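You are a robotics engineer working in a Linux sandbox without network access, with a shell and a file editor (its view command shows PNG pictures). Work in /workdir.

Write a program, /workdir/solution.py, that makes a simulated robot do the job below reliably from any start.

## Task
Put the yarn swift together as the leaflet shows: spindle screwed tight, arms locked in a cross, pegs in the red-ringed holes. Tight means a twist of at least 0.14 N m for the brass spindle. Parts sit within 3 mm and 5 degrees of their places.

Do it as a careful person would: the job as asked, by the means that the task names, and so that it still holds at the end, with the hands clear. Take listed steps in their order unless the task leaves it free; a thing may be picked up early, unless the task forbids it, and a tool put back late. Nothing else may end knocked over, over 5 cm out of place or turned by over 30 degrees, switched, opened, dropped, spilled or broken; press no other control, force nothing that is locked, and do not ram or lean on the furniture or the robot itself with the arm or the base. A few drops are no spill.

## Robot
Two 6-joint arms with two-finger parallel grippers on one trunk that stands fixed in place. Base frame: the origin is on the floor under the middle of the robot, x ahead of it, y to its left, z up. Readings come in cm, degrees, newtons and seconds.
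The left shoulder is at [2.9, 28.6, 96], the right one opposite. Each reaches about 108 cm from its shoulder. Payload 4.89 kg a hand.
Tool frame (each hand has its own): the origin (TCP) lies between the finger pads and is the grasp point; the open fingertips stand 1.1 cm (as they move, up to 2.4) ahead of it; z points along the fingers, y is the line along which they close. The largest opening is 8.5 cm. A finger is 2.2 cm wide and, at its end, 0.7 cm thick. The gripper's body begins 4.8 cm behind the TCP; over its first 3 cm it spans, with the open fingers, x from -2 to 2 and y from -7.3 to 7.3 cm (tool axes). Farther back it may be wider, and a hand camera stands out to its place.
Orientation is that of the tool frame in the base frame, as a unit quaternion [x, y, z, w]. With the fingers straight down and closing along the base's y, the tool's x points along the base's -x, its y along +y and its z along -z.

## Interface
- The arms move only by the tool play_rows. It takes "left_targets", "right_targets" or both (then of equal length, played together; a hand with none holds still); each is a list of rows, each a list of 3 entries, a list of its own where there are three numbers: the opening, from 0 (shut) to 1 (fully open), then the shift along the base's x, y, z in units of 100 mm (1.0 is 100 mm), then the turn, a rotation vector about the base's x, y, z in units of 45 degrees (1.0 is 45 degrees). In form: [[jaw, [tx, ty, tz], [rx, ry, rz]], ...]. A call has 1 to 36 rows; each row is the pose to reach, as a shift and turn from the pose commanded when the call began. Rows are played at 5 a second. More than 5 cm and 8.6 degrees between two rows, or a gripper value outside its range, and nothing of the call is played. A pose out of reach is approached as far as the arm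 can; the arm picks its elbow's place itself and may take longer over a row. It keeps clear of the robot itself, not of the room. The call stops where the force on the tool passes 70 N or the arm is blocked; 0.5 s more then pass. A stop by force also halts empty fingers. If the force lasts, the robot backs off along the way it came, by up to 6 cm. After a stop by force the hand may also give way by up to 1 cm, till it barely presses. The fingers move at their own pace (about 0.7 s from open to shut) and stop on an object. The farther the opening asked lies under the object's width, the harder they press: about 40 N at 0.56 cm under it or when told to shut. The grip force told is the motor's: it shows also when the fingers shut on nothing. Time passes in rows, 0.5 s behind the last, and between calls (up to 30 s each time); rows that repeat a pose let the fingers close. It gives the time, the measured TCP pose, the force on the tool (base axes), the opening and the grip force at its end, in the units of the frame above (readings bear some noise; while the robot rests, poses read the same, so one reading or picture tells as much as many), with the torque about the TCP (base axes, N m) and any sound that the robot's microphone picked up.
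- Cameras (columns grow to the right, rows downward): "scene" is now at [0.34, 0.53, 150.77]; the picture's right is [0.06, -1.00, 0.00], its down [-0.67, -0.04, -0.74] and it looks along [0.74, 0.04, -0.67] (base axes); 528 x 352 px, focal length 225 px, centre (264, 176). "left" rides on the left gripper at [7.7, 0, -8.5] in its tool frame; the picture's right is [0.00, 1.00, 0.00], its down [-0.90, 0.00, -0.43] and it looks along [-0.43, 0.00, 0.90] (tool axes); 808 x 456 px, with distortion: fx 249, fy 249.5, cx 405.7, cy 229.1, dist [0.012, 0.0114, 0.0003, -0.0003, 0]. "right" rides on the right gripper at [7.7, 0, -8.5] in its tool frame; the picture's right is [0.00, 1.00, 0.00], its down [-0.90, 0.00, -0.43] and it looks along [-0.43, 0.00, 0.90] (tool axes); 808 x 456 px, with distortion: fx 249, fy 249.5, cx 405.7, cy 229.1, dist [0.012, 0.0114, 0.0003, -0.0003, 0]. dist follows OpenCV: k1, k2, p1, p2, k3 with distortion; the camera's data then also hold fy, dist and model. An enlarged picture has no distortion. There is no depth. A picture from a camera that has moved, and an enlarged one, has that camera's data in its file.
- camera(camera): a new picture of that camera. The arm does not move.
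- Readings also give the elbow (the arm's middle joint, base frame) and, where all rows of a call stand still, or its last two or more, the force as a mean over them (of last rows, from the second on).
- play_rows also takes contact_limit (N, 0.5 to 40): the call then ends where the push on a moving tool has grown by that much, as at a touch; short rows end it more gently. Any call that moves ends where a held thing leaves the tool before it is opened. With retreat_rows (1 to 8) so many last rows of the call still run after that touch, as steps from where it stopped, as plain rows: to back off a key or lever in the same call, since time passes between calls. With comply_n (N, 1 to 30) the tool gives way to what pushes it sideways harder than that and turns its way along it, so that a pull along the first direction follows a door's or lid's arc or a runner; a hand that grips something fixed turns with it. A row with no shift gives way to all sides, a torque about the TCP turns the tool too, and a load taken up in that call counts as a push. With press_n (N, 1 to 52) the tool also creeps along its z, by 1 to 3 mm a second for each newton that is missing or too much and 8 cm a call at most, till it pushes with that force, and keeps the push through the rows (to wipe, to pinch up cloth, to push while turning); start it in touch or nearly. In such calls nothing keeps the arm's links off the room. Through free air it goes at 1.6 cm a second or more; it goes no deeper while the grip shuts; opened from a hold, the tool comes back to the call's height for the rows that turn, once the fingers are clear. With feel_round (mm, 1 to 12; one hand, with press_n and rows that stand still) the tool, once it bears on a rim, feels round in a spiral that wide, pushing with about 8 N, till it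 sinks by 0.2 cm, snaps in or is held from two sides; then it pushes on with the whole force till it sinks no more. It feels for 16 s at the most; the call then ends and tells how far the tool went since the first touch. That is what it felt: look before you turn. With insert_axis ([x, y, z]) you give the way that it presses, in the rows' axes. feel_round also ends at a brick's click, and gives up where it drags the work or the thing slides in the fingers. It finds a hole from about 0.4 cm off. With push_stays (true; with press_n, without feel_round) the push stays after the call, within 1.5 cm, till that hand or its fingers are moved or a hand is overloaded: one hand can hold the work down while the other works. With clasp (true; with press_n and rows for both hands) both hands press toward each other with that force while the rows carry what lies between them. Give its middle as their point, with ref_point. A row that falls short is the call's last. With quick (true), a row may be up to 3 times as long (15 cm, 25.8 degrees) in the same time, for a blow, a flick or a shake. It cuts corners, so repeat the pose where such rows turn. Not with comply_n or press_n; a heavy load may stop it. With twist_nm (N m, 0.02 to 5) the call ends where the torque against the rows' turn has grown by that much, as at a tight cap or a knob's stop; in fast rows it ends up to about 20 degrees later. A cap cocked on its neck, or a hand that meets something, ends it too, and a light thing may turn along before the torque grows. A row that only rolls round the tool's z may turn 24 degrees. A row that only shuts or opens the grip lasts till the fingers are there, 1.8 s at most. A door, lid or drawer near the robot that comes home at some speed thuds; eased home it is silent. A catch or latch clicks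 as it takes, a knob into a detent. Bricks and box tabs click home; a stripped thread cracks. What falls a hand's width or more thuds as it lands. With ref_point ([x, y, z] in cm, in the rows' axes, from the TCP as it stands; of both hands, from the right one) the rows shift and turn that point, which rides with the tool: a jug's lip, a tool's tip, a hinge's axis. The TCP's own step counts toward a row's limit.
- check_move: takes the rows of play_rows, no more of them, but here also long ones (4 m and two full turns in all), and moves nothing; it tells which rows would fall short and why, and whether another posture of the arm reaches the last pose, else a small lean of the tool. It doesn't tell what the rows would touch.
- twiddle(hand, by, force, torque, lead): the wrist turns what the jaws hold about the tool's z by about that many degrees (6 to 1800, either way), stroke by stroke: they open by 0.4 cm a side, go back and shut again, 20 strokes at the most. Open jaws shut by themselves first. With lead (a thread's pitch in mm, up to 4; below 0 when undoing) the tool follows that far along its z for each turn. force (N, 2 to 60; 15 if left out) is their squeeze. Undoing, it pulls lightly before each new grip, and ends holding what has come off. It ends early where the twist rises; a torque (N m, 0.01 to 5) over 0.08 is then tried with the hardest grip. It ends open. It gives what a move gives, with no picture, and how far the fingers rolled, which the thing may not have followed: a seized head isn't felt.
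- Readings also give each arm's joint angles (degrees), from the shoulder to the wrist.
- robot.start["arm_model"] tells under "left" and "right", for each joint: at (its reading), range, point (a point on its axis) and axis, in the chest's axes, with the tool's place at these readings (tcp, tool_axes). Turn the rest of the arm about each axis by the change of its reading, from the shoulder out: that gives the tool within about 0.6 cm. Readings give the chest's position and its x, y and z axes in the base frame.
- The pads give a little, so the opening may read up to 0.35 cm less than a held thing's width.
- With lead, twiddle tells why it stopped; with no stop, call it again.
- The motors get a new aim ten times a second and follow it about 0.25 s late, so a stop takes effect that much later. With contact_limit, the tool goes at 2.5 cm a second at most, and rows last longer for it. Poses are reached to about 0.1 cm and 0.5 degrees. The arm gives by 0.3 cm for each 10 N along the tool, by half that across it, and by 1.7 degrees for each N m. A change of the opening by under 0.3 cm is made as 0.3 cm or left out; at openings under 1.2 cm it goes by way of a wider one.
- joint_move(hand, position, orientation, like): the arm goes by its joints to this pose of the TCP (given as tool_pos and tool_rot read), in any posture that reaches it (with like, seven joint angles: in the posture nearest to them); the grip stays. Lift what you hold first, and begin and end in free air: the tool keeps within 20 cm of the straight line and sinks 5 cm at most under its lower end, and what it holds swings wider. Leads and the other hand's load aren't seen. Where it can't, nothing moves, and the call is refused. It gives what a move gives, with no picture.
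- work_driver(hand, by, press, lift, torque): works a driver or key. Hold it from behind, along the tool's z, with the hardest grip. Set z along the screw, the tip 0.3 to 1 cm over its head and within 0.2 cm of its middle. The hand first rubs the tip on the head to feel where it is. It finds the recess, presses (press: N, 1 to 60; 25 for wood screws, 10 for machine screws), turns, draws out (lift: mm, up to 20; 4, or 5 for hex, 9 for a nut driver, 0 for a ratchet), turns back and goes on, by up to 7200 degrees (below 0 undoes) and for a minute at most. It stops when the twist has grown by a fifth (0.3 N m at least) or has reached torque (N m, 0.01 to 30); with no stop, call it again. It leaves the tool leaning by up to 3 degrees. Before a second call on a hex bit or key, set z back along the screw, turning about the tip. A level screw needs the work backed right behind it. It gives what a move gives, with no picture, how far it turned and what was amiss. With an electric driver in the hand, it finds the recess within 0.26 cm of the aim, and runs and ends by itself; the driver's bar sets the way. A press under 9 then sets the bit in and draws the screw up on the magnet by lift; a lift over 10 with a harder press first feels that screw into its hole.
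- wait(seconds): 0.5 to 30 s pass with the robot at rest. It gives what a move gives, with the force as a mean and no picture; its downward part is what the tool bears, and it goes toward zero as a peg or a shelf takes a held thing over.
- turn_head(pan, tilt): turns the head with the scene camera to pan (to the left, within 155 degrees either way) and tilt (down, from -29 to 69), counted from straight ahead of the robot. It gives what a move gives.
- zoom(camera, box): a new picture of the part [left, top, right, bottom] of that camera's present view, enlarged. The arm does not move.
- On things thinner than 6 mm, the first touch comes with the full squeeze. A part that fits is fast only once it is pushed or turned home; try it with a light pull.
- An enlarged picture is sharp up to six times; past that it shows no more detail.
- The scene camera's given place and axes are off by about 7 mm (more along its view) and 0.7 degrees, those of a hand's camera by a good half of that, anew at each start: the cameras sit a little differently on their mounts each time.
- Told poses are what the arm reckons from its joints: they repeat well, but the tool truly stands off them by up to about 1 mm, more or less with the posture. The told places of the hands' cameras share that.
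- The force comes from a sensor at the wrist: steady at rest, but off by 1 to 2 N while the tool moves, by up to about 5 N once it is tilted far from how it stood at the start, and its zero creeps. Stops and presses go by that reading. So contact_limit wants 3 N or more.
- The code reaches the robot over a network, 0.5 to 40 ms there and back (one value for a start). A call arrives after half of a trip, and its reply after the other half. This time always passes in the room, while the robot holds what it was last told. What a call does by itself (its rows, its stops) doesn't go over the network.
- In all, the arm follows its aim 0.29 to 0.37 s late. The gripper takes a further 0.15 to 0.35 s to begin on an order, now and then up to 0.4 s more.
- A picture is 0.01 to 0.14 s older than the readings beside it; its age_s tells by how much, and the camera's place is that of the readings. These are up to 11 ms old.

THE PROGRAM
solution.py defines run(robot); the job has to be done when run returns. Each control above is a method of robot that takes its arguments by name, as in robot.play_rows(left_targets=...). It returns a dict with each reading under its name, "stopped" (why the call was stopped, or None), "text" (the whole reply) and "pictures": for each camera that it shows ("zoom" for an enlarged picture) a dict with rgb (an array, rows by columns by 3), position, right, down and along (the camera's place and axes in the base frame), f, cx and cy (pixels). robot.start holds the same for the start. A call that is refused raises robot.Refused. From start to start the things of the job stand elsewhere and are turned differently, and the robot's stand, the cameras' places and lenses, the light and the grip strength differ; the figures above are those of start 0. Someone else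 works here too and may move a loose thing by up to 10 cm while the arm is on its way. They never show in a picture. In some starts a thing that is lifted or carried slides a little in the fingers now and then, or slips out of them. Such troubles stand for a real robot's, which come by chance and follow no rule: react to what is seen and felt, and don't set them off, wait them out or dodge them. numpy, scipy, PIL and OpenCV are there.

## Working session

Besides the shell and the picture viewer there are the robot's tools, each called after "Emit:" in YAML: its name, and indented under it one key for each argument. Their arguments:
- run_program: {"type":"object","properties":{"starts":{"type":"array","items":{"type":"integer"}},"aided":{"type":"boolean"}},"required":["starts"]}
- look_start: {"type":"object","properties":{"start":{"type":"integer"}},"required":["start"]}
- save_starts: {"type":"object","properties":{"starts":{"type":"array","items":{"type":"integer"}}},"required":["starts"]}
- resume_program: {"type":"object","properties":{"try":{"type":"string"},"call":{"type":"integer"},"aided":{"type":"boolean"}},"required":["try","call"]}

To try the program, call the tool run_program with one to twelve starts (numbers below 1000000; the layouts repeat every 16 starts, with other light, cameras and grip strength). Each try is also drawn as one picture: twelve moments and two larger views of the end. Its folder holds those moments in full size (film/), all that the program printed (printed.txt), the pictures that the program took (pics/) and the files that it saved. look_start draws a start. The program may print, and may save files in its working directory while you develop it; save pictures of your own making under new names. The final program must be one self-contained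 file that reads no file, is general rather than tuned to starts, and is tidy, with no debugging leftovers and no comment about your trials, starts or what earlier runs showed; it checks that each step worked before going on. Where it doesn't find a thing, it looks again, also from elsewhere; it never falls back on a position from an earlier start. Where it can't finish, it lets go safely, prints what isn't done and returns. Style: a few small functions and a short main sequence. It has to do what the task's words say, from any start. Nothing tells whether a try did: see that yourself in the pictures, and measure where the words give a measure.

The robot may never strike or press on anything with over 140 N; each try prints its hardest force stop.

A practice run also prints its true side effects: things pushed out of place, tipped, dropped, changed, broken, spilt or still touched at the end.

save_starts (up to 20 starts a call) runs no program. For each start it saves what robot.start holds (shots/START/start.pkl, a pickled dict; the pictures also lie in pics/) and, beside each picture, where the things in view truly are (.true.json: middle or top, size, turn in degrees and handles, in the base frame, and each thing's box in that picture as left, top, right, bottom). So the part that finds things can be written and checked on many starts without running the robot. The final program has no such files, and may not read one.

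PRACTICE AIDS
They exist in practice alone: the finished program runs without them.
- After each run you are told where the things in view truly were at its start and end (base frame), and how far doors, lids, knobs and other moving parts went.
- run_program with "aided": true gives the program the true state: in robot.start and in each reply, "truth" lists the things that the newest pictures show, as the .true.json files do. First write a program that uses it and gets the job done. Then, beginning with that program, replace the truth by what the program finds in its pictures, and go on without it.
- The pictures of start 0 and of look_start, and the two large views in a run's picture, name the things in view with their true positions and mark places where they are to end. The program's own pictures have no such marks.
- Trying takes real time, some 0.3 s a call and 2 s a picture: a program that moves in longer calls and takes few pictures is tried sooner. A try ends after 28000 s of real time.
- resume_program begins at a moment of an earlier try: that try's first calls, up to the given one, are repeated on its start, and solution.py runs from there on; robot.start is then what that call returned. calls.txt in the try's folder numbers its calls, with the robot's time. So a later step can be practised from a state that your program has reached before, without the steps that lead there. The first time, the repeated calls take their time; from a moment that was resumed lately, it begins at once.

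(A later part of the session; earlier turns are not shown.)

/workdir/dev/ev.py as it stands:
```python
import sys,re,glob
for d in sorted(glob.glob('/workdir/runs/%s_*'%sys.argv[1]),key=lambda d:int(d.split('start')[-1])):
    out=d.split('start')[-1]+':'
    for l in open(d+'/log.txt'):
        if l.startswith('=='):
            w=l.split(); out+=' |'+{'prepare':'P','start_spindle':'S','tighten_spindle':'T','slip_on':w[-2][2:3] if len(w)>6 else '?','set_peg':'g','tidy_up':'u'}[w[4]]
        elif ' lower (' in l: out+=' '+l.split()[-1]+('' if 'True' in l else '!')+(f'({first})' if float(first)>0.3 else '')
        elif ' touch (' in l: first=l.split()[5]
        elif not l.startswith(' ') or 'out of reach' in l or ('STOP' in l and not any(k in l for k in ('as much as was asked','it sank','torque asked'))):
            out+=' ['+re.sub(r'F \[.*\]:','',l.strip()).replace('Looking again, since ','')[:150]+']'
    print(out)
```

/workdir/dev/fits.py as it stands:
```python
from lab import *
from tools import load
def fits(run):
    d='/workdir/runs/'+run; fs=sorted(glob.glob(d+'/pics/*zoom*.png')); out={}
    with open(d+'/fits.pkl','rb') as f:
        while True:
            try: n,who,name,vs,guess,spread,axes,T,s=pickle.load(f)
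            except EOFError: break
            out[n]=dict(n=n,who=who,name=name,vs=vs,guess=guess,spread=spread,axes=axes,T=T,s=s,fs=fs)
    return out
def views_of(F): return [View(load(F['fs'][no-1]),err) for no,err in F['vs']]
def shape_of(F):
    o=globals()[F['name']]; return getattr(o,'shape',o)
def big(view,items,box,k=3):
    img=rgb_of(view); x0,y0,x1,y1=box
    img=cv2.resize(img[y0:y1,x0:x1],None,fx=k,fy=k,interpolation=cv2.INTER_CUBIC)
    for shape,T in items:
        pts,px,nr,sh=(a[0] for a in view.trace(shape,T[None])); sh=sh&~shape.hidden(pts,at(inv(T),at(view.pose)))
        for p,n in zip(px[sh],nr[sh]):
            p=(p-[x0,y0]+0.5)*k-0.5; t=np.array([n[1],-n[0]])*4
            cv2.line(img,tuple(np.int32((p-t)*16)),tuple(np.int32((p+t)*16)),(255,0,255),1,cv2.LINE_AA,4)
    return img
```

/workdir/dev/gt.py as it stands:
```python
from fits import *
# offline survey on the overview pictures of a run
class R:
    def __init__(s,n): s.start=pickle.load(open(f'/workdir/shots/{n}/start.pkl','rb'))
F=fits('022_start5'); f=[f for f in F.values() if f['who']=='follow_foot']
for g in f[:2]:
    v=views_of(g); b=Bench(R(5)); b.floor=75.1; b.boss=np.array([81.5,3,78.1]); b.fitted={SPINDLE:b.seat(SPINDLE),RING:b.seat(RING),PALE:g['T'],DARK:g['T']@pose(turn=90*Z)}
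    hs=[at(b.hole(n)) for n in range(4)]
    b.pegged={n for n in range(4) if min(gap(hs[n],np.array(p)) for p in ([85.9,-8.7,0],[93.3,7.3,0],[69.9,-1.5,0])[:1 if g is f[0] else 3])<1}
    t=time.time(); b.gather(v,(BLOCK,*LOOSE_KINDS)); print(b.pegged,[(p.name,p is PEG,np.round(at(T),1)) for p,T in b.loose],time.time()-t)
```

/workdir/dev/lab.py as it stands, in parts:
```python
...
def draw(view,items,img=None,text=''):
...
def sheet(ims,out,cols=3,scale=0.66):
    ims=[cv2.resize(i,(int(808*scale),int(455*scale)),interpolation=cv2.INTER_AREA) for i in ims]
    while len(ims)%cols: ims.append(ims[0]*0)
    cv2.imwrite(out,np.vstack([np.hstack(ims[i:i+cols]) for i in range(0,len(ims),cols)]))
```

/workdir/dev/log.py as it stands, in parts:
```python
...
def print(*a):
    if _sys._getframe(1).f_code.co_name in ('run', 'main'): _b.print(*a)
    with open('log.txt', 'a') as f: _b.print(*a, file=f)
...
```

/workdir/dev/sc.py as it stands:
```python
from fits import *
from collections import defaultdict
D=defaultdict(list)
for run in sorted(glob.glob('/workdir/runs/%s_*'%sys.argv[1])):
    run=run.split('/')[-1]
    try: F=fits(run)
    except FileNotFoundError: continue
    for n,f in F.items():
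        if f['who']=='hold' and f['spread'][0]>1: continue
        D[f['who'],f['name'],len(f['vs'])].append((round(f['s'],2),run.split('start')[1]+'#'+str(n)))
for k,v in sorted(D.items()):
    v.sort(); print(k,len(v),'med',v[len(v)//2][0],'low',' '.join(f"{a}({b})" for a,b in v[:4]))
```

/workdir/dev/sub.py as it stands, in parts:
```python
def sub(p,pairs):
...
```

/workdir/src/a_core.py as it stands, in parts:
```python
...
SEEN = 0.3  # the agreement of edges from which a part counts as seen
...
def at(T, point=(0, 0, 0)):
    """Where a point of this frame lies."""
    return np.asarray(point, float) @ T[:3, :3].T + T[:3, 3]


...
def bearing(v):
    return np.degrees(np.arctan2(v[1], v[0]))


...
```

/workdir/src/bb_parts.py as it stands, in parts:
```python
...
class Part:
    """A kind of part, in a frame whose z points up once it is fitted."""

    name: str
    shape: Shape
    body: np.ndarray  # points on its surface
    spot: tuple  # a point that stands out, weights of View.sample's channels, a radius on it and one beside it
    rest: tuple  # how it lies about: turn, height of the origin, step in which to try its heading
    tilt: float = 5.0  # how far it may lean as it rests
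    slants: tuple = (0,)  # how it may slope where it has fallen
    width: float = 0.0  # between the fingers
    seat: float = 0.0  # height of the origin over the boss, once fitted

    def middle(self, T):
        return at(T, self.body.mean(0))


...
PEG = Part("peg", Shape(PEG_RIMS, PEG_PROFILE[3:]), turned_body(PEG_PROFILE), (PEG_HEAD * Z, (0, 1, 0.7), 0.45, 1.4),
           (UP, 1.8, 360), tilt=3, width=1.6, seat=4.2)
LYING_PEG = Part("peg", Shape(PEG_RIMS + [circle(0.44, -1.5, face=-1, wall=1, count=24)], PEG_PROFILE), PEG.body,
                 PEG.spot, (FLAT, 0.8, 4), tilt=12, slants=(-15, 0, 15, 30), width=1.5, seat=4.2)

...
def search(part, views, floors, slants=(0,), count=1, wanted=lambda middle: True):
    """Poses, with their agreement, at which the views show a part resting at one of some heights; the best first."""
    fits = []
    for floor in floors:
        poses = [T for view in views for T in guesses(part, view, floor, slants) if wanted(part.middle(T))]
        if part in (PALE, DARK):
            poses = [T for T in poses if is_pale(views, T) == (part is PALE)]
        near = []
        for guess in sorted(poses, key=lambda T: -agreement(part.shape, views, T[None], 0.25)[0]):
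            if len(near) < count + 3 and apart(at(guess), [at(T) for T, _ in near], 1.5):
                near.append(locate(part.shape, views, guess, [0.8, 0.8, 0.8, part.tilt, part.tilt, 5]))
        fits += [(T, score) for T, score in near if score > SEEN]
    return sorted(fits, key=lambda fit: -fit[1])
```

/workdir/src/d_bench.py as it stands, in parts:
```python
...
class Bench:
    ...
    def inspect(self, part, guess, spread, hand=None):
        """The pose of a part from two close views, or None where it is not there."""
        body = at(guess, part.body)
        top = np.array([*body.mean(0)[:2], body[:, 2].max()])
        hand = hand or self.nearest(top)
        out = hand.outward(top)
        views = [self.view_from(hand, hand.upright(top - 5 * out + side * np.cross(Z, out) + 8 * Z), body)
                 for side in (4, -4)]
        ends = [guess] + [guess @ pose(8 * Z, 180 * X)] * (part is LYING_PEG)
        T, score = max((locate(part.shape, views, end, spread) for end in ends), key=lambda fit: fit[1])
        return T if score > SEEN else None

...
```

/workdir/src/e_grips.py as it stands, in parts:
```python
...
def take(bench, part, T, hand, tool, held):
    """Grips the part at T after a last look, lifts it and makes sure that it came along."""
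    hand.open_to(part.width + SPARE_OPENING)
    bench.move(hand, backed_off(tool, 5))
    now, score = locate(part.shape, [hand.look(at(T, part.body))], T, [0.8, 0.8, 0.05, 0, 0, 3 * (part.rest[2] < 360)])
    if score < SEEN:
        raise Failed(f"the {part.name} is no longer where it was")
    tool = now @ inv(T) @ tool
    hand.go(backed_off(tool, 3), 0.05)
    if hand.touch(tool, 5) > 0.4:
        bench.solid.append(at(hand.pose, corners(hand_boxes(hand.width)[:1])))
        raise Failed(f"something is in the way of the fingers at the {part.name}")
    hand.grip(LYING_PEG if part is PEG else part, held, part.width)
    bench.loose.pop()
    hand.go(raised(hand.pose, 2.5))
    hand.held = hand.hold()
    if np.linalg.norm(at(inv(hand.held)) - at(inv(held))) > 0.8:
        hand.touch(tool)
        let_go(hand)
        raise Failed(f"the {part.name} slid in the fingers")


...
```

```bash
cd /workdir/dev && cat >> gt.py <<'E'
    ims=[]
    for T,s in search(LYING_PEG,v,[75.1],(0,),4): print('   ',at(T),bearing(T[:3,2]),s)
    for T,s in search(PEG,v,[75.1],(0,),4): print('   st',at(T),s)
sheet([draw(w,[(p.shape,T) for p,T in b.loose]) for w in v[:4]],'/workdir/o.png',2,0.8)
E
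python3 gt.py
```

```text
{2} [('peg', False, array([82.2, 24.4, 75.9])), ('block', False, array([ 77.5, -20. ,  75.8])), ('peg', True, array([76.5, 33.2, 76.7])), ('peg', True, array([76.5, 28.4, 76.7]))] 13.696033716201782
    [82.223 24.391 75.93 ] -74.18824815689703 0.6811379733686536
    [84.137 17.643 75.937] 102.6844483741998 0.4994023960175129
    [84.38  16.722 76.102] 105.40172123672612 0.49328514159730064
    [81.867 26.03  75.378] -75.30557108898762 0.43006299003795706
    [81.927 26.319 75.117] -76.27876290192036 0.428460231050848
    [81.986 26.466 74.972] -76.95408149091794 0.4079601248698306
    [83.792 44.107 75.229] 0.7318582641264053 0.34971465689465886
   st [76.55  33.215 76.683] 0.5814196339041168
   st [76.532 28.396 76.732] 0.576336131009394
   st [102.852 -62.661  76.265] 0.3579400271309514
set() [('peg', False, array([75.4, 31.7, 75.9])), ('peg', False, array([64.1,  8.9, 76. ])), ('block', False, array([ 77.5, -20. ,  75.7]))] 13.730936050415039
    [64.065  8.925 76.008] -36.12599391602954 0.3808434317871053
    [65.458  8.385 76.439] -41.19453424814199 0.34959625759413954
    [75.398 31.696 75.919] 88.25417725162451 0.32459705300864566
    [77.759 31.699 76.265] 91.8066815524629 0.31270880789142214
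   st [102.596 -62.337  76.595] 0.3695223567840806
```

View /workdir/o.png

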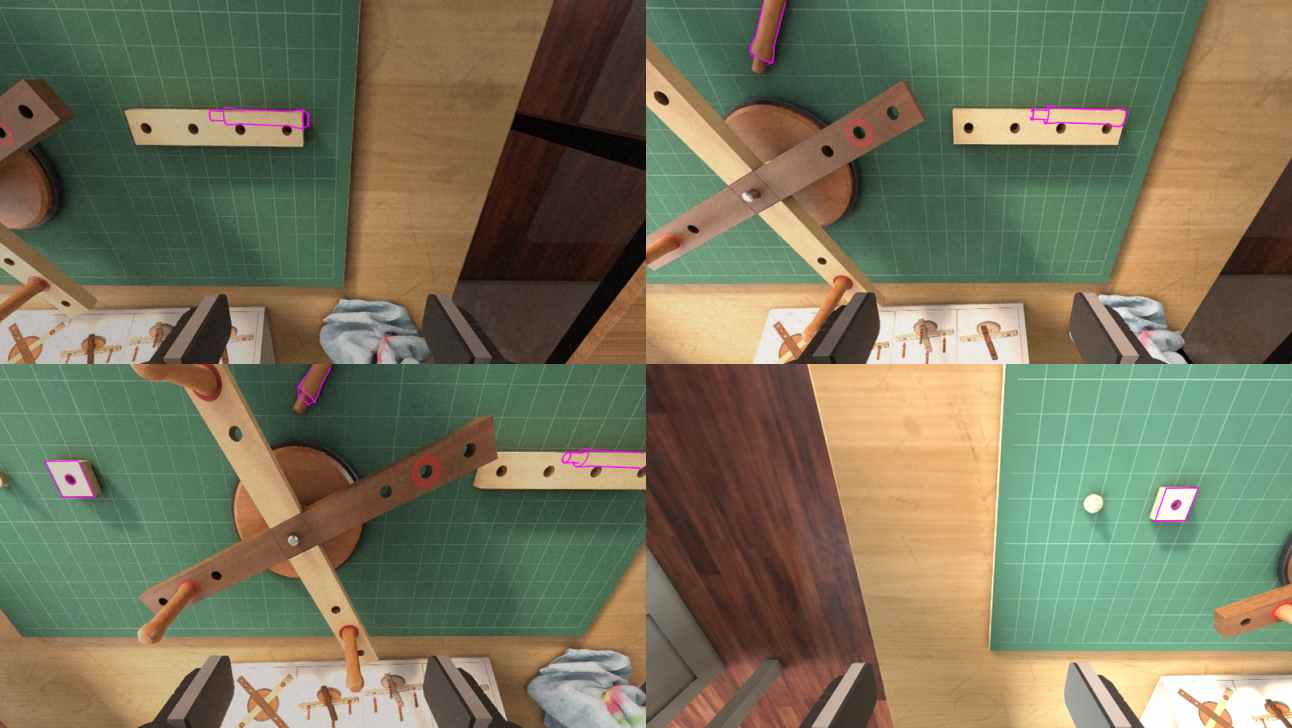

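```bash
cd /workdir && python3 - <<'E'
import sys
sys.path.insert(0,'/workdir/dev')
from sub import sub
sub('bb_parts.py',[
("""once fitted

    def middle""","""once fitted
    seen: float = SEEN  # higher where other straight edges can pass for it

    def middle"""),
("tilt=3, width=1.6, seat=4.2)","tilt=3, width=1.6, seat=4.2, seen=0.42)"),
("width=1.5, seat=4.2)","width=1.5, seat=4.2, seen=0.42)"),
("if score > SEEN]","if score > part.seen]"),
])
sub('d_bench.py',[("return T if score > SEEN else None","return T if score > part.seen else None")])
sub('e_grips.py',[("""360)])
    if score < SEEN:""","""360)])
    if score < part.seen:""")])
E
./build.sh dev/log.py && python3 -c "import solution"
```

```text
 1233  7900 61089 solution.py
```

Emit:
run_program:
  starts: [24,25,18,28,29,20,27,30,19,31,21,22]

```text
start 24: the program ran to its end; ended at 1001 s after 416 calls; force stops 0; side effects: none; picture: runs/023_start24/film.png
truly, at the start (base frame, cm): bearing ring middle [77.5, -33.5, 76.3], turned -90.0 degrees; pale swift arm middle [82.5, 34.4, 76.0], turned -86.0 degrees; dark swift arm middle [92.7, -24.5, 76.0], turned -92.0 degrees; yarn peg middle [76.5, 33.0, 80.3], turned -90.0 degrees; yarn peg middle [76.5, 28.2, 80.3], turned -90.0 degrees; yarn peg middle [76.5, 23.4, 80.3], turned -90.0 degrees; yarn peg middle [76.5, 18.6, 80.3], turned -90.0 degrees; brass spindle middle [86.4, -27.9, 76.5], turned 159.0 degrees; swift foot middle [81.5, -2.0, 76.6], turned -90.0 degrees; yarn swift project board middle [81.5, -2.0, 75.4], turned -90.0 degrees
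truly, at the end (base frame, cm): bearing ring middle [81.5, -2.0, 80.1], turned -75.0 degrees; pale swift arm middle [81.5, -2.0, 81.4], turned -90.0 degrees; dark swift arm middle [81.5, -2.0, 81.4], turned 0.0 degrees; yarn peg middle [81.5, -14.5, 85.8], turned -61.0 degrees; yarn peg middle [81.5, 10.5, 85.8], turned -169.0 degrees; yarn peg middle [69.0, -2.0, 85.8], turned -117.0 degrees; yarn peg middle [94.0, -2.0, 85.8], turned -126.0 degrees; brass spindle middle [81.5, -2.0, 80.4], turned -159.0 degrees
Looking again, since the spindle has to be laid down for another grip

start 25: the program ran to its end; ended at 1356 s after 547 calls; force stops 0; side effects: none; picture: runs/023_start25/film.png
truly, at the start (base frame, cm): bearing ring middle [82.5, -33.5, 76.3], turned -90.0 degrees; pale swift arm middle [94.7, 29.8, 76.0], turned -112.0 degrees; dark swift arm middle [97.7, -24.5, 76.0], turned -92.0 degrees; yarn peg middle [81.5, 33.0, 80.3], turned -90.0 degrees; yarn peg middle [81.5, 28.2, 80.3], turned -90.0 degrees; yarn peg middle [81.5, 23.4, 80.3], turned -90.0 degrees; yarn peg middle [81.5, 18.6, 80.3], turned -90.0 degrees; brass spindle middle [77.6, -24.7, 76.5], turned -47.0 degrees
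truly, at the end (base frame, cm): bearing ring middle [86.4, -2.0, 80.1], turned -60.0 degrees; pale swift arm middle [86.4, -2.0, 81.4], turned 20.0 degrees; dark swift arm middle [86.4, -2.0, 81.4], turned -71.0 degrees; yarn peg middle [98.2, 2.2, 85.8], turned -42.0 degrees; yarn peg middle [82.3, 9.8, 85.8], turned -119.0 degrees; yarn peg middle [74.7, -6.2, 85.8], turned -51.0 degrees; yarn peg middle [90.6, -13.8, 85.8], turned -131.0 degrees; brass spindle middle [86.5, -2.0, 80.4], turned -86.0 degrees
Looking again, since the left hand does not get there
Looking again, since the left hand does not get there
Looking again, since the spindle has to be laid down for another grip

start 18: the program ran to its end; ended at 1104 s after 438 calls; force stops 0; side effects: none; picture: runs/023_start18/film.png
truly, at the start (base frame, cm): bearing ring middle [77.5, -23.5, 76.3], turned -90.0 degrees; pale swift arm middle [92.7, 30.5, 76.0], turned -88.0 degrees; dark swift arm middle [92.7, -14.5, 76.0], turned -92.0 degrees; yarn peg middle [76.5, 43.0, 80.3], turned -90.0 degrees; yarn peg middle [76.5, 38.2, 80.3], turned -90.0 degrees; yarn peg middle [76.5, 33.4, 80.3], turned -90.0 degrees; yarn peg middle [76.5, 28.6, 80.3], turned -90.0 degrees; brass spindle middle [78.6, -18.2, 76.7], turned -114.0 degrees
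truly, at the end (base frame, cm): bearing ring middle [81.5, 8.0, 80.1], turned -90.0 degrees; pale swift arm middle [81.4, 8.0, 81.4], turned -160.0 degrees; dark swift arm middle [81.5, 8.0, 81.4], turned -71.0 degrees; yarn peg middle [69.7, 3.8, 85.8], turned -132.0 degrees; yarn peg middle [77.4, 19.9, 85.8], turned -165.0 degrees; yarn peg middle [85.6, -3.8, 85.8], turned 180.0 degrees; yarn peg middle [93.2, 12.3, 85.8], turned -165.0 degrees; brass spindle middle [81.5, 8.0, 80.4], turned 28.0 degrees
Looking again, since the spindle has to be laid down for another grip
Looking again, since the bearing ring is no longer where it was

start 28: the program ran to its end; ended at 1103 s after 428 calls; force stops 0; side effects: none; picture: runs/023_start28/film.png
truly, at the start (base frame, cm): bearing ring middle [77.5, -18.5, 76.3], turned -90.0 degrees; pale swift arm middle [94.6, 44.3, 76.0], turned -90.0 degrees; dark swift arm middle [92.7, -9.5, 76.0], turned -92.0 degrees; yarn peg middle [76.5, 48.0, 80.3], turned -90.0 degrees; yarn peg middle [76.5, 43.2, 80.3], turned -90.0 degrees; yarn peg middle [76.5, 38.4, 80.3], turned -90.0 degrees; yarn peg middle [76.5, 33.6, 80.3], turned -90.0 degrees; brass spindle middle [80.5, 2.2, 76.5], turned -127.0 degrees; swift foot middle [81.5, 13.0, 76.6], turned -90.0 degrees; yarn swift project board middle [81.5, 13.0, 75.4], turned -90.0 degrees
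truly, at the end (base frame, cm): bearing ring middle [81.5, 13.0, 80.1], turned -180.0 degrees; pale swift arm middle [81.5, 13.0, 81.4], turned -170.0 degrees; dark swift arm middle [81.5, 13.0, 81.4], turned -80.0 degrees; yarn peg middle [79.3, 25.3, 85.8], turned -159.0 degrees; yarn peg middle [69.2, 10.8, 85.8], turned -128.0 degrees; yarn peg middle [83.8, 0.8, 85.8], turned -174.0 degrees; yarn peg middle [93.8, 15.2, 85.8], turned -38.0 degrees; brass spindle middle [81.5, 13.0, 80.4], turned 29.0 degrees
Looking again, since something is in the way of the fingers at the spindle
Looking again, since the spindle has to be laid down for another grip

start 29: the program ran to its end; ended at 885 s after 360 calls; force stops 0; side effects: none; picture: runs/023_start29/film.png
truly, at the start (base frame, cm): bearing ring middle [77.5, -18.5, 76.3], turned -90.0 degrees; pale swift arm middle [89.3, 42.4, 76.0], turned -86.0 degrees; dark swift arm middle [92.7, -9.5, 76.0], turned -92.0 degrees; yarn peg middle [76.5, 48.0, 80.3], turned -90.0 degrees; yarn peg middle [76.5, 43.2, 80.3], turned -90.0 degrees; yarn peg middle [76.5, 38.4, 80.3], turned -90.0 degrees; yarn peg middle [76.5, 33.6, 80.3], turned -90.0 degrees; brass spindle middle [87.1, -8.0, 76.5], turned -140.0 degrees
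truly, at the end (base frame, cm): bearing ring middle [81.5, 13.0, 80.1], turned 177.0 degrees; pale swift arm middle [81.5, 13.1, 81.4], turned -170.0 degrees; dark swift arm middle [81.5, 13.0, 81.4], turned -80.0 degrees; yarn peg middle [79.3, 25.3, 85.8], turned -159.0 degrees; yarn peg middle [69.2, 10.9, 85.8], turned -129.0 degrees; yarn peg middle [83.6, 0.7, 85.8], turned -176.0 degrees; yarn peg middle [93.8, 15.2, 85.8], turned -34.0 degrees; brass spindle middle [81.5, 13.0, 80.4], turned 47.0 degrees

start 20: the program ran to its end; ended at 894 s after 357 calls; force stops 0; side effects: none; picture: runs/023_start20/film.png
truly, at the start (base frame, cm): bearing ring middle [77.5, -23.5, 76.3], turned -90.0 degrees; pale swift arm middle [90.5, 40.4, 76.0], turned 112.0 degrees; dark swift arm middle [92.7, -14.5, 76.0], turned -92.0 degrees; yarn peg middle [76.5, 43.0, 80.3], turned -90.0 degrees; yarn peg middle [76.5, 38.2, 80.3], turned -90.0 degrees; yarn peg middle [76.5, 33.4, 80.3], turned -90.0 degrees; yarn peg middle [76.5, 28.6, 80.3], turned -90.0 degrees; brass spindle middle [81.8, -15.4, 76.5], turned -124.0 degrees; swift foot middle [81.5, 8.0, 76.6], turned -90.0 degrees; yarn swift project board middle [81.5, 8.0, 75.4], turned -90.0 degrees
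truly, at the end (base frame, cm): bearing ring middle [81.5, 8.1, 80.1], turned -42.0 degrees; pale swift arm middle [81.6, 8.1, 81.4], turned -159.0 degrees; dark swift arm middle [81.6, 8.1, 81.4], turned -69.0 degrees; yarn peg middle [69.8, 3.7, 85.8], turned -130.0 degrees; yarn peg middle [77.0, 19.8, 85.8], turned -161.0 degrees; yarn peg middle [86.0, -3.5, 85.8], turned -178.0 degrees; yarn peg middle [93.2, 12.5, 85.8], turned -162.0 degrees; brass spindle middle [81.6, 8.1, 80.4], turned 50.0 degrees

start 27: the program ran to its end; ended at 1277 s after 515 calls; force stops 0; side effects: none; picture: runs/023_start27/film.png
truly, at the start (base frame, cm): bearing ring middle [82.5, -23.5, 76.3], turned -90.0 degrees; pale swift arm middle [94.6, 40.3, 76.0], turned -71.0 degrees; dark swift arm middle [97.7, -14.5, 76.0], turned -92.0 degrees; yarn peg middle [81.5, 43.0, 80.3], turned -90.0 degrees; yarn peg middle [81.5, 38.2, 80.3], turned -90.0 degrees; yarn peg middle [81.5, 33.4, 80.3], turned -90.0 degrees; yarn peg middle [81.5, 28.6, 80.3], turned -90.0 degrees; brass spindle middle [88.7, -3.3, 76.5], turned -3.0 degrees
truly, at the end (base frame, cm): bearing ring middle [86.5, 8.0, 80.1], turned 153.0 degrees; pale swift arm middle [86.5, 8.0, 81.4], turned -80.0 degrees; dark swift arm middle [86.5, 8.0, 81.4], turned -170.0 degrees; yarn peg middle [74.2, 5.8, 85.8], turned 94.0 degrees; yarn peg middle [84.4, 20.3, 85.8], turned -144.0 degrees; yarn peg middle [88.6, -4.3, 85.8], turned 174.0 degrees; yarn peg middle [98.8, 10.1, 85.8], turned -167.0 degrees; brass spindle middle [86.5, 8.0, 80.4], turned 53.0 degrees
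Looking again, since the right hand was stopped on its way
Looking again, since the red ring is not where it was
Looking again, since the peg has to be laid down for another grip

start 30: the program ran to its end; ended at 901 s after 372 calls; force stops 0; side effects: none; picture: runs/023_start30/film.png
truly, at the start (base frame, cm): bearing ring middle [77.5, -28.5, 76.3], turned -90.0 degrees; pale swift arm middle [83.3, 30.2, 76.0], turned 88.0 degrees; dark swift arm middle [92.7, -19.5, 76.0], turned -92.0 degrees; yarn peg middle [76.5, 38.0, 80.3], turned -90.0 degrees; yarn peg middle [76.5, 33.2, 80.3], turned -90.0 degrees; yarn peg middle [76.5, 28.4, 80.3], turned -90.0 degrees; yarn peg middle [76.5, 23.6, 80.3], turned -90.0 degrees; brass spindle middle [78.8, -8.1, 76.5], turned 60.0 degrees; swift foot middle [81.5, 3.0, 76.6], turned -90.0 degrees; yarn swift project board middle [81.5, 3.0, 75.4], turned -90.0 degrees
truly, at the end (base frame, cm): bearing ring middle [81.5, 3.0, 80.1], turned -75.0 degrees; pale swift arm middle [81.5, 3.0, 81.4], turned -90.0 degrees; dark swift arm middle [81.5, 3.0, 81.4], turned 179.0 degrees; yarn peg middle [81.5, -9.5, 85.8], turned -52.0 degrees; yarn peg middle [81.5, 15.5, 85.8], turned -176.0 degrees; yarn peg middle [69.0, 3.1, 85.8], turned -110.0 degrees; yarn peg middle [94.0, 2.9, 85.8], turned 173.0 degrees; brass spindle middle [81.5, 3.0, 80.4], turned 45.0 degrees

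start 19: the program ran to its end; ended at 888 s after 356 calls; force stops 0; side effects: none; picture: runs/023_start19/film.png
truly, at the start (base frame, cm): bearing ring middle [77.5, -33.5, 76.3], turned -90.0 degrees; pale swift arm middle [97.4, 28.6, 76.0], turned -173.0 degrees; dark swift arm middle [91.1, -29.5, 76.0], turned 78.0 degrees; yarn peg middle [76.5, 33.0, 80.3], turned -90.0 degrees; yarn peg middle [76.5, 28.2, 80.3], turned -90.0 degrees; yarn peg middle [76.5, 23.4, 80.3], turned -90.0 degrees; yarn peg middle [76.5, 18.6, 80.3], turned -90.0 degrees; brass spindle middle [80.6, -16.7, 76.5], turned -37.0 degrees
truly, at the end (base frame, cm): pale swift arm middle [81.5, -2.0, 81.4], turned -170.0 degrees; dark swift arm middle [81.5, -2.0, 81.4], turned 100.0 degrees; yarn peg middle [83.6, -14.4, 85.8], turned -64.0 degrees; yarn peg middle [79.5, 10.3, 85.8], turned -174.0 degrees; yarn peg middle [69.2, -4.2, 85.8], turned -114.0 degrees; yarn peg middle [93.8, 0.1, 85.8], turned -140.0 degrees; brass spindle middle [81.5, -2.0, 80.4], turned 43.0 degrees

start 31: the program ran to its end; ended at 1053 s after 415 calls; force stops 0; side effects: none; picture: runs/023_start31/film.png
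truly, at the start (base frame, cm): bearing ring middle [77.5, -28.5, 76.3], turned -90.0 degrees; pale swift arm middle [90.3, 34.1, 76.0], turned -64.0 degrees; dark swift arm middle [87.4, -26.6, 76.0], turned -87.0 degrees; yarn peg middle [76.5, 38.0, 80.3], turned -90.0 degrees; yarn peg middle [76.5, 33.2, 80.3], turned -90.0 degrees; yarn peg middle [76.5, 28.4, 80.3], turned -90.0 degrees; yarn peg middle [76.5, 23.6, 80.3], turned -90.0 degrees; brass spindle middle [73.9, -21.8, 76.5], turned 11.0 degrees; swift foot middle [81.5, 3.0, 76.6], turned -90.0 degrees; yarn swift project board middle [81.5, 3.0, 75.4], turned -90.0 degrees
truly, at the end (base frame, cm): bearing ring middle [81.4, 3.0, 80.1], turned -70.0 degrees; pale swift arm middle [81.5, 3.0, 81.4], turned 21.0 degrees; dark swift arm middle [81.5, 3.0, 81.4], turned -70.0 degrees; yarn peg middle [69.8, -1.4, 85.8], turned -119.0 degrees; yarn peg middle [93.2, 7.4, 85.8], turned 168.0 degrees; yarn peg middle [77.1, 14.7, 85.8], turned -103.0 degrees; yarn peg middle [85.8, -8.7, 85.8], turned -137.0 degrees; brass spindle middle [81.5, 3.0, 80.4], turned 32.0 degrees
Looking again, since the right hand was stopped on its way
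Looking again, since the right hand was stopped on its way

start 21: the program ran to its end; ended at 850 s after 351 calls; force stops 0; side effects: none; picture: runs/023_start21/film.png
truly, at the start (base frame, cm): bearing ring middle [77.5, -28.5, 76.3], turned -90.0 degrees; pale swift arm middle [90.4, 30.9, 76.0], turned 101.0 degrees; dark swift arm middle [92.7, -19.5, 76.0], turned -92.0 degrees; yarn peg middle [76.5, 38.0, 80.3], turned -90.0 degrees; yarn peg middle [76.5, 33.2, 80.3], turned -90.0 degrees; yarn peg middle [76.5, 28.4, 80.3], turned -90.0 degrees; yarn peg middle [76.5, 23.6, 80.3], turned -90.0 degrees; brass spindle middle [85.3, -25.0, 76.5], turned 48.0 degrees; swift foot middle [81.5, 3.0, 76.6], turned -90.0 degrees
truly, at the end (base frame, cm): bearing ring middle [81.5, 3.0, 80.1], turned -60.0 degrees; pale swift arm middle [81.5, 3.0, 81.4], turned -160.0 degrees; dark swift arm middle [81.5, 3.0, 81.4], turned -70.0 degrees; yarn peg middle [69.8, -1.3, 85.8], turned -119.0 degrees; yarn peg middle [85.7, -8.8, 85.8], turned 168.0 degrees; yarn peg middle [77.2, 14.7, 85.8], turned -102.0 degrees; yarn peg middle [93.2, 7.4, 85.8], turned -177.0 degrees; brass spindle middle [81.5, 3.0, 80.4], turned 32.0 degrees

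start 22: the program ran to its end; ended at 889 s after 359 calls; force stops 0; side effects: none; picture: runs/023_start22/film.png
truly, at the start (base frame, cm): bearing ring middle [77.5, -33.5, 76.3], turned -90.0 degrees; pale swift arm middle [86.2, 33.5, 76.0], turned 94.0 degrees; dark swift arm middle [92.7, -24.5, 76.0], turned -92.0 degrees; yarn peg middle [76.5, 33.0, 80.3], turned -90.0 degrees; yarn peg middle [76.5, 28.2, 80.3], turned -90.0 degrees; yarn peg middle [76.5, 23.4, 80.3], turned -90.0 degrees; yarn peg middle [76.5, 18.6, 80.3], turned -90.0 degrees; brass spindle middle [72.3, -28.2, 76.5], turned 52.0 degrees
truly, at the end (base frame, cm): pale swift arm middle [81.5, -2.0, 81.4], turned 40.0 degrees; dark swift arm middle [81.5, -2.0, 81.4], turned -49.0 degrees; yarn peg middle [91.0, 6.1, 85.8], turned -52.0 degrees; yarn peg middle [72.0, -10.1, 85.8], turned 172.0 degrees; yarn peg middle [73.3, 7.4, 85.8], turned -113.0 degrees; yarn peg middle [89.6, -11.5, 85.8], turned -135.0 degrees; brass spindle middle [81.5, -2.0, 80.4], turned 33.0 degrees
```

```bash
cd /workdir && python3 dev/ev.py 023 | cut -c1-900; cd dev; python3 sc.py 023
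```

```text
18: |P |S [the spindle has to be laid down for another grip] |u 1.51!(1.51) |P |S 0.06 |T |b [the bearing ring is no longer where it was] |u |P |b 0.13 |p 0.02(2.98) |d 0.04 |g -0.01 |g 0.06 |g 0.02 |g 0.02 |u
19: |P |S 0.03 |T |b 0.07(3.62) |p 0.06 |d 0.02(2.02) |g -0.00 |g 0.05 |g 0.02 |g 0.02 |u
20: |P |S 0.13 |T |b 0.14 |p 0.11(1.30) |d 0.12(2.02) |g 0.01 |g -0.01 |g -0.02 |g -0.07 |u
21: |P |S 0.10 |T |b 0.08 |p 0.13 |d 0.07 |g -0.00 |g 0.03 |g 0.03 |g -0.06 |u
22: |P |S 0.05 |T |b 0.14 |p 0.14 |d 0.09(2.05) |g -0.02 |g 0.02 |g 0.06 |g -0.03 |u
24: |P |S [the spindle has to be laid down for another grip] |u 1.55!(1.56) |P |S 0.07 |T |b 3.76!(3.80) 0.19(3.70) |p 0.04 |d 0.09(0.64) |g -0.05 |g -0.00(0.46) |g -0.04 |g -0.05 |u
25: |P |S [the left hand does not get there] |u 1.50!(1.50) |P |S [the left hand does not get there] |u 1.66!(1.66) |P |S [the spindle has to be laid down for another grip] |u 1.60!(1.60) |P |S 0.10 |T |b 0.13(3.73) |p 0.10 |d 0.07 |g -0.02 |g 0.03 0.03(0.32) 0.02(0.44) 0.01 0.01(0.40) |g -0.06 |g 0.04 |u
27: |P |S [t181.0 right STOP at [87.26 -3.   81.62] w 0.0  stopped in row 3 (right hand): the held thing left the tool; the commanded pose is now the measured on] [the right hand was stopped on its way] |u |P |S 0.07 |T |b 0.10 |p 0.10 |d 0.07 |g 0.00 |g -0.01 |g 0.04 |g 0.12 [the red ring is not where it was] |u 4.35!(4.35) |P |g [the peg has to be laid down for another grip] |u 1.59!(1.58) |P |g -0.03 |u
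28: |P |S [something is in the way of the fingers at the spindle] |u |P |S [the spindle has to be laid down for another grip] |u 1.41!(1.41) |P |S -0.02 |T |b 0.12 |p 0.08(2.94) |d -0.00 |g 0.00 |g 0.03 |g 0.05 |g 0.08 |u
29: |P |S 0.08 |T |b 0.12(3.68) |p 0.16 |d 0.05(1.96) |g -0.05 |g 0.00 |g 0.00 |g 0.04(0.78) |u
30: |P |S 0.14 |T |b 0.10 |p 0.04(3.02) -0.00(2.91) |d 0.05(0.79) |g -0.03 |g 0.09 |g 0.05 |g 0.05 |u
31: |P |S [t176.2 right STOP at [ 72.67 -21.39  80.41] w 0.0  stopped in row 4 (right hand): the held thing left the tool; the commanded pose is now the measured] [the right hand was stopped on its way] |u |P |S 0.12 |T |b 0.05 |p 0.09 |d [t656.9 right STOP at [ 86.57 -27.73  87.56] w 0.0  stopped in row 4 (right hand): the held thing left the tool; the commanded pose is now the measured] [the right hand was stopped on its way] |u |P |d 0.09 |g 0.07 |g 0.03 |g 0.02 |g 0.02 |u
('<genexpr>', 'DARK', 2) 25 med 0.68 low 0.56(25#61) 0.6(20#43) 0.61(21#43) 0.61(31#50)
('<genexpr>', 'LYING_PEG', 2) 4 med 0.65 low 0.47(27#113) 0.5(27#102) 0.65(27#101) 0.68(27#112)
('<genexpr>', 'PALE', 2) 24 med 0.69 low 0.58(21#33) 0.58(25#51) 0.6(30#38) 0.61(29#24)
('<genexpr>', 'PEG', 2) 102 med 0.75 low 0.63(22#67) 0.65(20#55) 0.65(24#100) 0.66(29#91)
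('<genexpr>', 'RING', 2) 25 med 0.54 low 0.39(18#20) 0.44(27#27) 0.45(24#32) 0.46(29#23)
('<genexpr>', 'SPINDLE', 2) 45 med 0.52 low 0.47(18#19) 0.47(20#13) 0.47(21#13) 0.47(30#13)
('aim_at_pin', 'PALE', 1) 12 med 0.64 low 0.6(19#40) 0.61(25#58) 0.62(29#40) 0.62(31#47)
('aim_at_pin', 'RING', 1) 13 med 0.49 low 0.37(19#30) 0.41(22#30) 0.41(30#35) 0.43(30#30)
('aim_at_pin', 'SPINDLE', 1) 13 med 0.48 low 0.42(27#24) 0.43(29#20) 0.45(31#22) 0.47(19#20)
('aim_at_ring', 'RED_RING', 1) 53 med 0.71 low 0.14(20#61) 0.16(20#73) 0.16(20#85) 0.17(20#49)
('follow_foot', 'PALE', 6) 3 med 0.48 low 0.48(27#108) 0.48(27#97) 0.67(31#40)
('hold', 'DARK', 1) 37 med 0.56 low 0.49(24#50) 0.5(19#38) 0.5(31#45) 0.5(31#48)
('hold', 'LYING_PEG', 1) 105 med 0.55 low 0.42(25#106) 0.43(25#100) 0.44(27#92) 0.45(25#82)
('hold', 'LYING_PEG', 2) 53 med 0.52 low 0.36(20#74) 0.38(20#86) 0.42(20#50) 0.44(20#62)
('hold', 'PALE', 1) 38 med 0.58 low 0.36(18#39) 0.37(25#49) 0.38(28#39) 0.41(20#31)
('hold', 'RING', 1) 37 med 0.56 low 0.37(31#23) 0.38(24#30) 0.39(25#39) 0.41(18#29)
('hold', 'SPINDLE', 1) 61 med 0.49 low 0.4(22#10) 0.42(22#7) 0.42(28#15) 0.44(18#13)
('spot_on', 'BOSS', 1) 12 med 0.7 low 0.68(22#9) 0.68(29#9) 0.69(25#27) 0.7(21#9)
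('spot_on', 'RED_RIM', 1) 49 med 0.54 low 0.04(27#94) 0.44(27#123) 0.5(24#63) 0.5(27#58)
('spot_on', 'RED_RING', 1) 53 med 0.79 low 0.73(27#117) 0.76(19#48) 0.78(20#72) 0.78(22#48)
('take', 'DARK', 1) 13 med 0.73 low 0.68(19#35) 0.7(22#35) 0.71(21#35) 0.73(24#44)
('take', 'LYING_PEG', 1) 2 med 0.72 low 0.62(27#103) 0.72(27#114)
('take', 'PALE', 1) 12 med 0.72 low 0.69(22#25) 0.69(28#33) 0.7(21#25) 0.7(31#27)
('take', 'PEG', 1) 48 med 0.68 low 0.56(19#45) 0.59(31#64) 0.6(21#45) 0.65(18#77)
('take', 'RING', 1) 13 med 0.71 low 0.13(18#21) 0.67(30#15) 0.71(19#15) 0.71(21#15)
('take', 'SPINDLE', 1) 21 med 0.52 low 0.46(24#2) 0.48(18#2) 0.48(19#2) 0.48(28#4)
```

View /workdir/runs/023_start27/film.png

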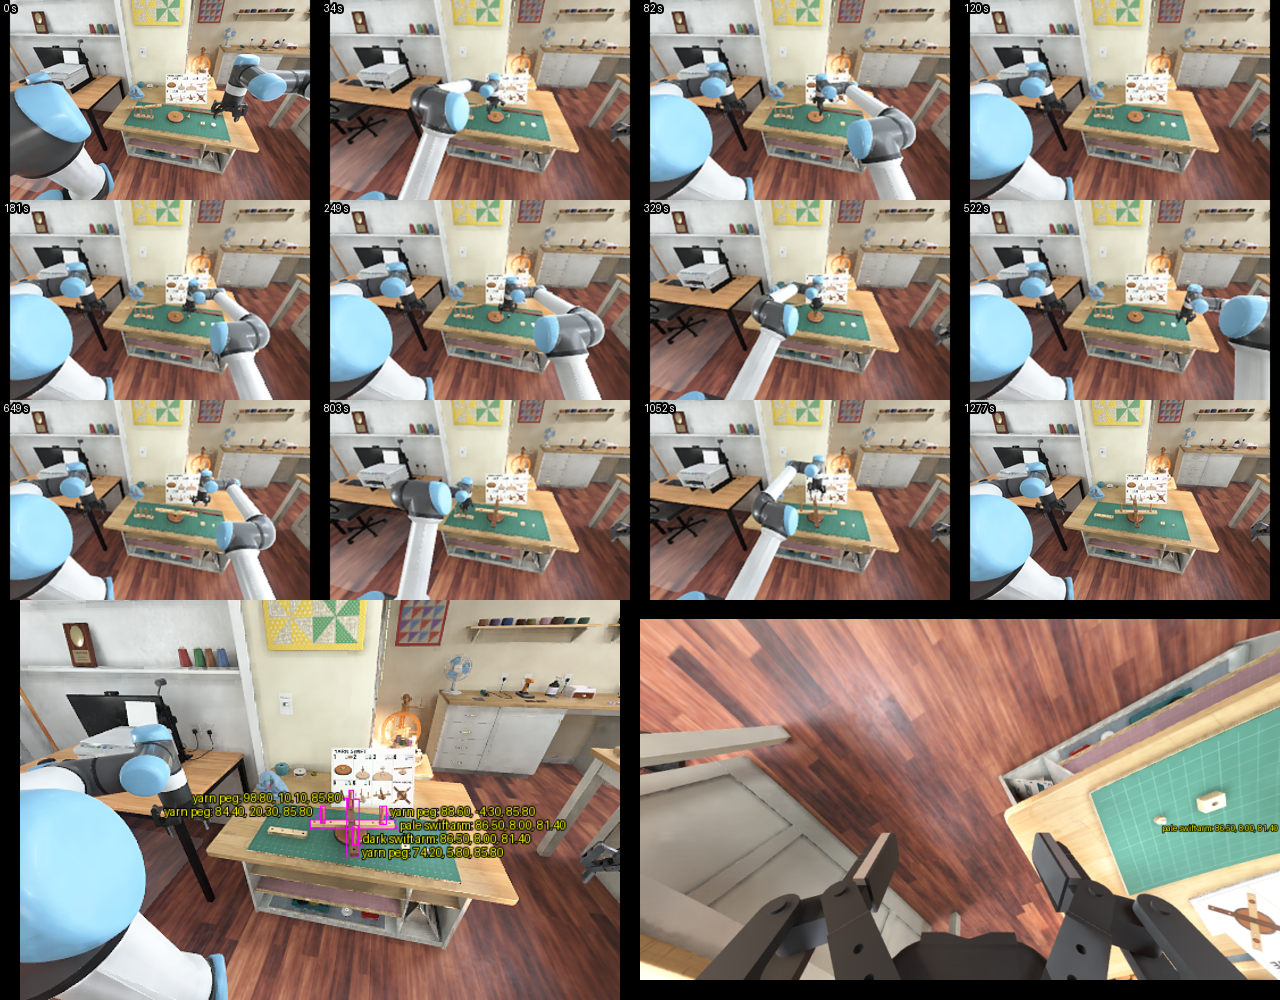

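```bash
cd /workdir && sed -n '4,22p' runs/023_start25/log.txt | cut -c1-260; echo ....; grep -n 'set_peg' runs/023_start25/log.txt | head -3; awk '/== .* set_peg/{n++} n==2' runs/023_start25/log.txt | cut -c1-200 | tail -n +8 | head -42
```

```text
  t125.3 survey (37.6s): boss [86.6  -2.04 78.01] bearing ring[ 82.53 -33.55  76.26] block[ 82.54 -25.06  75.76] dark arm[ 97.78 -24.54  75.95] pale arm[94.74 29.76 76.01] peg[81.59 18.62 76.77] peg[81.57 23.45 76.79] peg[81.54 28.24 76.79] peg[81.52 33.04 76.
== t125.3 cpu 43 start_spindle []
  #1 t160.1 <genexpr> SPINDLE score 0.50 at [ 77.44 -23.26  76.43] moved [-0.02 -0.02 -0.04] turned [ 0.56 -0.71  0.19] pics [26, 27]
  t160.1 plan (0.0s): spindle left tool [ 77.28 -23.07  77.93] z [ 0.11 -0.2  -0.97] posture [ 1.16 50.36 99.43] held [0.11 0.   1.51] clear 0.7 goal [81.6   9.96 86.01] yaw 90 posture [ 16.36  93.99 100.69]
  #2 t177.5 take SPINDLE score 0.59 at [ 77.41 -23.25  76.46] moved [-0.03  0.02  0.02] turned [ 0.    0.   -0.33] pics [28]
  t183.8 touch (0.0s): left short 0.05 at [ 77.24 -23.1   77.92] miss [-0.01 -0.04 -0.03]
  t185.6 grip (0.0s): left spindle width 2.75
  #3 t187.1 hold SPINDLE score 0.56 at [ 77.39 -23.19  78.98] moved [ 0.12  0.01 -0.11] turned [-0.07  0.47 -0.3 ] pics [29]
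  #4 t187.1 hold SPINDLE score 0.26 at [ 77.51 -24.83  80.07] moved [-1.72  0.05 -0.82] turned [-0.02 17.2  -0.01] pics [29]
Looking again, since the left hand does not get there
== t197.9 cpu 44 tidy_up []
  #5 t200.2 hold SPINDLE score 0.51 at [81.76 10.05 86.61] moved [-0.01  0.03  0.1 ] turned [-0.03  0.08 -0.06] pics [30]
  #6 t200.2 hold SPINDLE score 0.21 at [81.79 10.86 88.65] moved [-1.2   0.08 -1.74] turned [-0.   22.3   0.07] pics [30]
  t214.6 left STOP at [ 77.19 -23.23  77.91] w 2.73 F [0.3, -0.1, 0.4] T [-0.05, -0.03, 0.01]: stopped in row 14 (left hand): the force on the tool changed by as much as was asked; the commanded pose now lies on the row's line, as far along as t
  t214.6 touch (0.0s): left short 1.50 at [ 77.19 -23.23  77.91] miss [ 0.07 -0.01  1.5 ]
  t216.0 left STOP at [ 77.19 -23.23  77.91] w 2.73 F [0.2, 0.0, 1.0] T [-0.03, 0.0, 0.01]: stopped in row 5 (left hand): the force on the tool changed by as much as was asked; the commanded pose now lies on the row's line, as far along as th
  t217.4 left STOP at [ 77.19 -23.23  77.91] w 2.73 F [0.3, -0.2, 0.7] T [-0.02, -0.01, 0.02]: stopped in row 5 (left hand): the force on the tool changed by as much as was asked; the commanded pose now lies on the row's line, as far along as th
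  t218.8 left STOP at [ 77.19 -23.23  77.91] w 2.73 F [0.1, 0.2, 0.9] T [-0.06, -0.01, 0.01]: stopped in row 5 (left hand): the force on the tool changed by as much as was asked; the commanded pose now lies on the row's line, as far along as th
  t218.8 lower (0.0s): left False rest 1.50
....
143:== t992.3 cpu 176 set_peg []
161:== t1068.1 cpu 180 set_peg []
214:== t1228.7 cpu 191 set_peg []
  #77 t1096.3 hold LYING_PEG score 0.35 at [80.31 36.1  80.72] moved [ 2.1  -0.14 -2.98] turned [ 0.28 18.46 -0.28] pics [112]
  #78 t1105.8 spot_on RED_RING score 0.79 at [98.23  2.22 82.31] moved [-0.08  0.    0.01] turned [0. 0. 0.] pics [113]
  #79 t1110.5 aim_at_ring RED_RING score 0.71 at [98.27  2.17 82.3 ] moved [-0.07 -0.01 -0.  ] turned [ 0.  0. -0.] pics [114]
  #80 t1110.5 hold LYING_PEG score 0.52 at [96.33 -1.85 84.89] moved [ 0.04 -0.02 -0.01] turned [ 0.09  0.39 -0.06] pics [115, 114]
  #81 t1110.5 hold LYING_PEG score 0.52 at [96.32 -1.85 84.89] moved [ 0.05 -0.02 -0.01] turned [ 0.1   0.49 -0.06] pics [115, 114]
  t1117.8 touch (0.0s): left short 0.04 at [98.21  2.27 90.19] miss [0.01 0.02 0.03]
  t1117.8 lower (0.0s): left True rest 0.03
  #82 t1117.8 hold LYING_PEG score 0.45 at [98.89  1.93 82.38] moved [-0.69 -0.01  0.26] turned [ 0.05 -5.51 -0.03] pics [116]
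  #83 t1117.8 hold LYING_PEG score 0.48 at [99.17  1.82 84.15] moved [-1.87  0.01 -1.1 ] turned [  0.06 -17.56  -0.02] pics [116]
  #84 t1128.5 spot_on RED_RING score 0.79 at [98.19  2.25 82.33] moved [-0.05  0.03  0.02] turned [0. 0. 0.] pics [117]
  #85 t1133.3 aim_at_ring RED_RING score 0.73 at [98.24  2.17 82.3 ] moved [-0.09 -0.04 -0.  ] turned [-0. -0.  0.] pics [118]
  #86 t1133.3 hold LYING_PEG score 0.52 at [96.31 -1.81 84.97] moved [-0.04 -0.03 -0.  ] turned [ 0.02  0.06 -0.02] pics [119, 118]
  #87 t1133.3 hold LYING_PEG score 0.52 at [96.31 -1.81 84.97] moved [-0.04 -0.03 -0.  ] turned [ 0.02  0.06 -0.02] pics [119, 118]
  t1140.4 left STOP at [98.16  2.37 90.47] w 1.65 F [-0.1, 0.6, -1.0] T [-0.16, -0.07, -0.06]: stopped in row 12 (left hand): the force on the tool changed by as much as was asked; the commanded pose 
  t1140.4 touch (0.0s): left short 0.32 at [98.16  2.37 90.47] miss [0.03 0.06 0.31]
  t1142.0 lower (0.0s): left True rest 0.03
  #88 t1142.0 hold LYING_PEG score 0.46 at [98.91  2.02 82.35] moved [-0.69  0.05  0.32] turned [ 0.03 -5.88  0.  ] pics [120]
  #89 t1142.0 hold LYING_PEG score 0.49 at [99.39  1.81 84.04] moved [-2.02  0.06 -0.85] turned [ -0.03 -20.42   0.04] pics [120]
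  #90 t1152.8 spot_on RED_RING score 0.79 at [98.17  2.35 82.33] moved [-0.02  0.1  -0.  ] turned [0. 0. 0.] pics [121]
  #91 t1157.6 aim_at_ring RED_RING score 0.74 at [98.19  2.32 82.31] moved [-0.03 -0.02 -0.  ] turned [ 0.  0. -0.] pics [122]
  #92 t1157.6 hold LYING_PEG score 0.52 at [96.26 -1.81 84.93] moved [-0.01  0.02  0.01] turned [-0.01 -0.12  0.02] pics [123, 122]
  #93 t1157.6 hold LYING_PEG score 0.53 at [96.27 -1.82 84.93] moved [-0.02  0.02  0.01] turned [-0.01 -0.16  0.02] pics [123, 122]
  t1164.5 left STOP at [98.07  2.4  90.6 ] w 1.65 F [0.1, 0.9, 0.6] T [-0.15, -0.15, -0.07]: stopped in row 12 (left hand): the force on the tool changed by as much as was asked; the commanded pose no
  t1164.5 touch (0.0s): left short 0.44 at [98.07  2.4  90.6 ] miss [ 0.04 -0.03  0.44]
  t1166.1 lower (0.0s): left True rest 0.02
  #94 t1166.1 hold LYING_PEG score 0.45 at [98.65  2.13 82.7 ] moved [-0.7   0.03 -0.09] turned [-0.01 -3.6   0.02] pics [124]
  #95 t1166.1 hold LYING_PEG score 0.49 at [99.45  1.76 84.18] moved [-2.22  0.04 -0.9 ] turned [ -0.07 -22.12   0.04] pics [124]
  #96 t1176.9 spot_on RED_RING score 0.79 at [98.18  2.34 82.33] moved [ 0.01 -0.01  0.  ] turned [0. 0. 0.] pics [125]
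  #97 t1181.7 aim_at_ring RED_RING score 0.73 at [98.22  2.28 82.31] moved [-0.07 -0.02  0.  ] turned [-0. -0. -0.] pics [126]
  #98 t1181.7 hold LYING_PEG score 0.53 at [96.33 -1.73 84.94] moved [-0.04  0.01  0.02] turned [-0.01 -0.82  0.01] pics [127, 126]
  #99 t1181.7 hold LYING_PEG score 0.53 at [96.33 -1.73 84.94] moved [-0.04  0.01  0.01] turned [-0.01 -0.84  0.01] pics [127, 126]
  t1189.1 touch (0.0s): left short 0.03 at [98.24  2.29 90.17] miss [-0.   -0.02  0.01]
  t1189.1 lower (0.0s): left True rest 0.01
  #100 t1189.1 hold LYING_PEG score 0.43 at [98.95  1.93 82.23] moved [-0.64 -0.01  0.4 ] turned [ 0.1  -5.74 -0.05] pics [128]
  #101 t1189.1 hold LYING_PEG score 0.50 at [99.47  1.71 83.87] moved [-1.96  0.01 -0.72] turned [  0.03 -18.46  -0.01] pics [128]
  #102 t1199.9 spot_on RED_RING score 0.79 at [98.17  2.29 82.32] moved [-0.01 -0.05 -0.01] turned [0. 0. 0.] pics [129]
  #103 t1204.7 aim_at_ring RED_RING score 0.72 at [98.23  2.24 82.32] moved [-0.07  0.01 -0.  ] turned [ 0.  0. -0.] pics [130]
  #104 t1204.7 hold LYING_PEG score 0.53 at [96.33 -1.77 84.91] moved [ 0.02 -0.03  0.01] turned [ 0.06  0.34 -0.05] pics [131, 130]
  #105 t1204.7 hold LYING_PEG score 0.53 at [96.33 -1.77 84.91] moved [ 0.02 -0.03  0.01] turned [ 0.06  0.32 -0.05] pics [131, 130]
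  t1211.7 left STOP at [98.12  2.24 90.56] w 1.59 F [0.4, 0.6, 1.0] T [-0.09, -0.12, -0.04]: stopped in row 12 (left hand): the force on the tool changed by as much as was asked; the commanded pose no
  t1211.7 touch (0.0s): left short 0.40 at [98.12  2.24 90.56] miss [ 0.01 -0.02  0.4 ]
  t1213.3 lower (0.0s): left True rest 0.01
```

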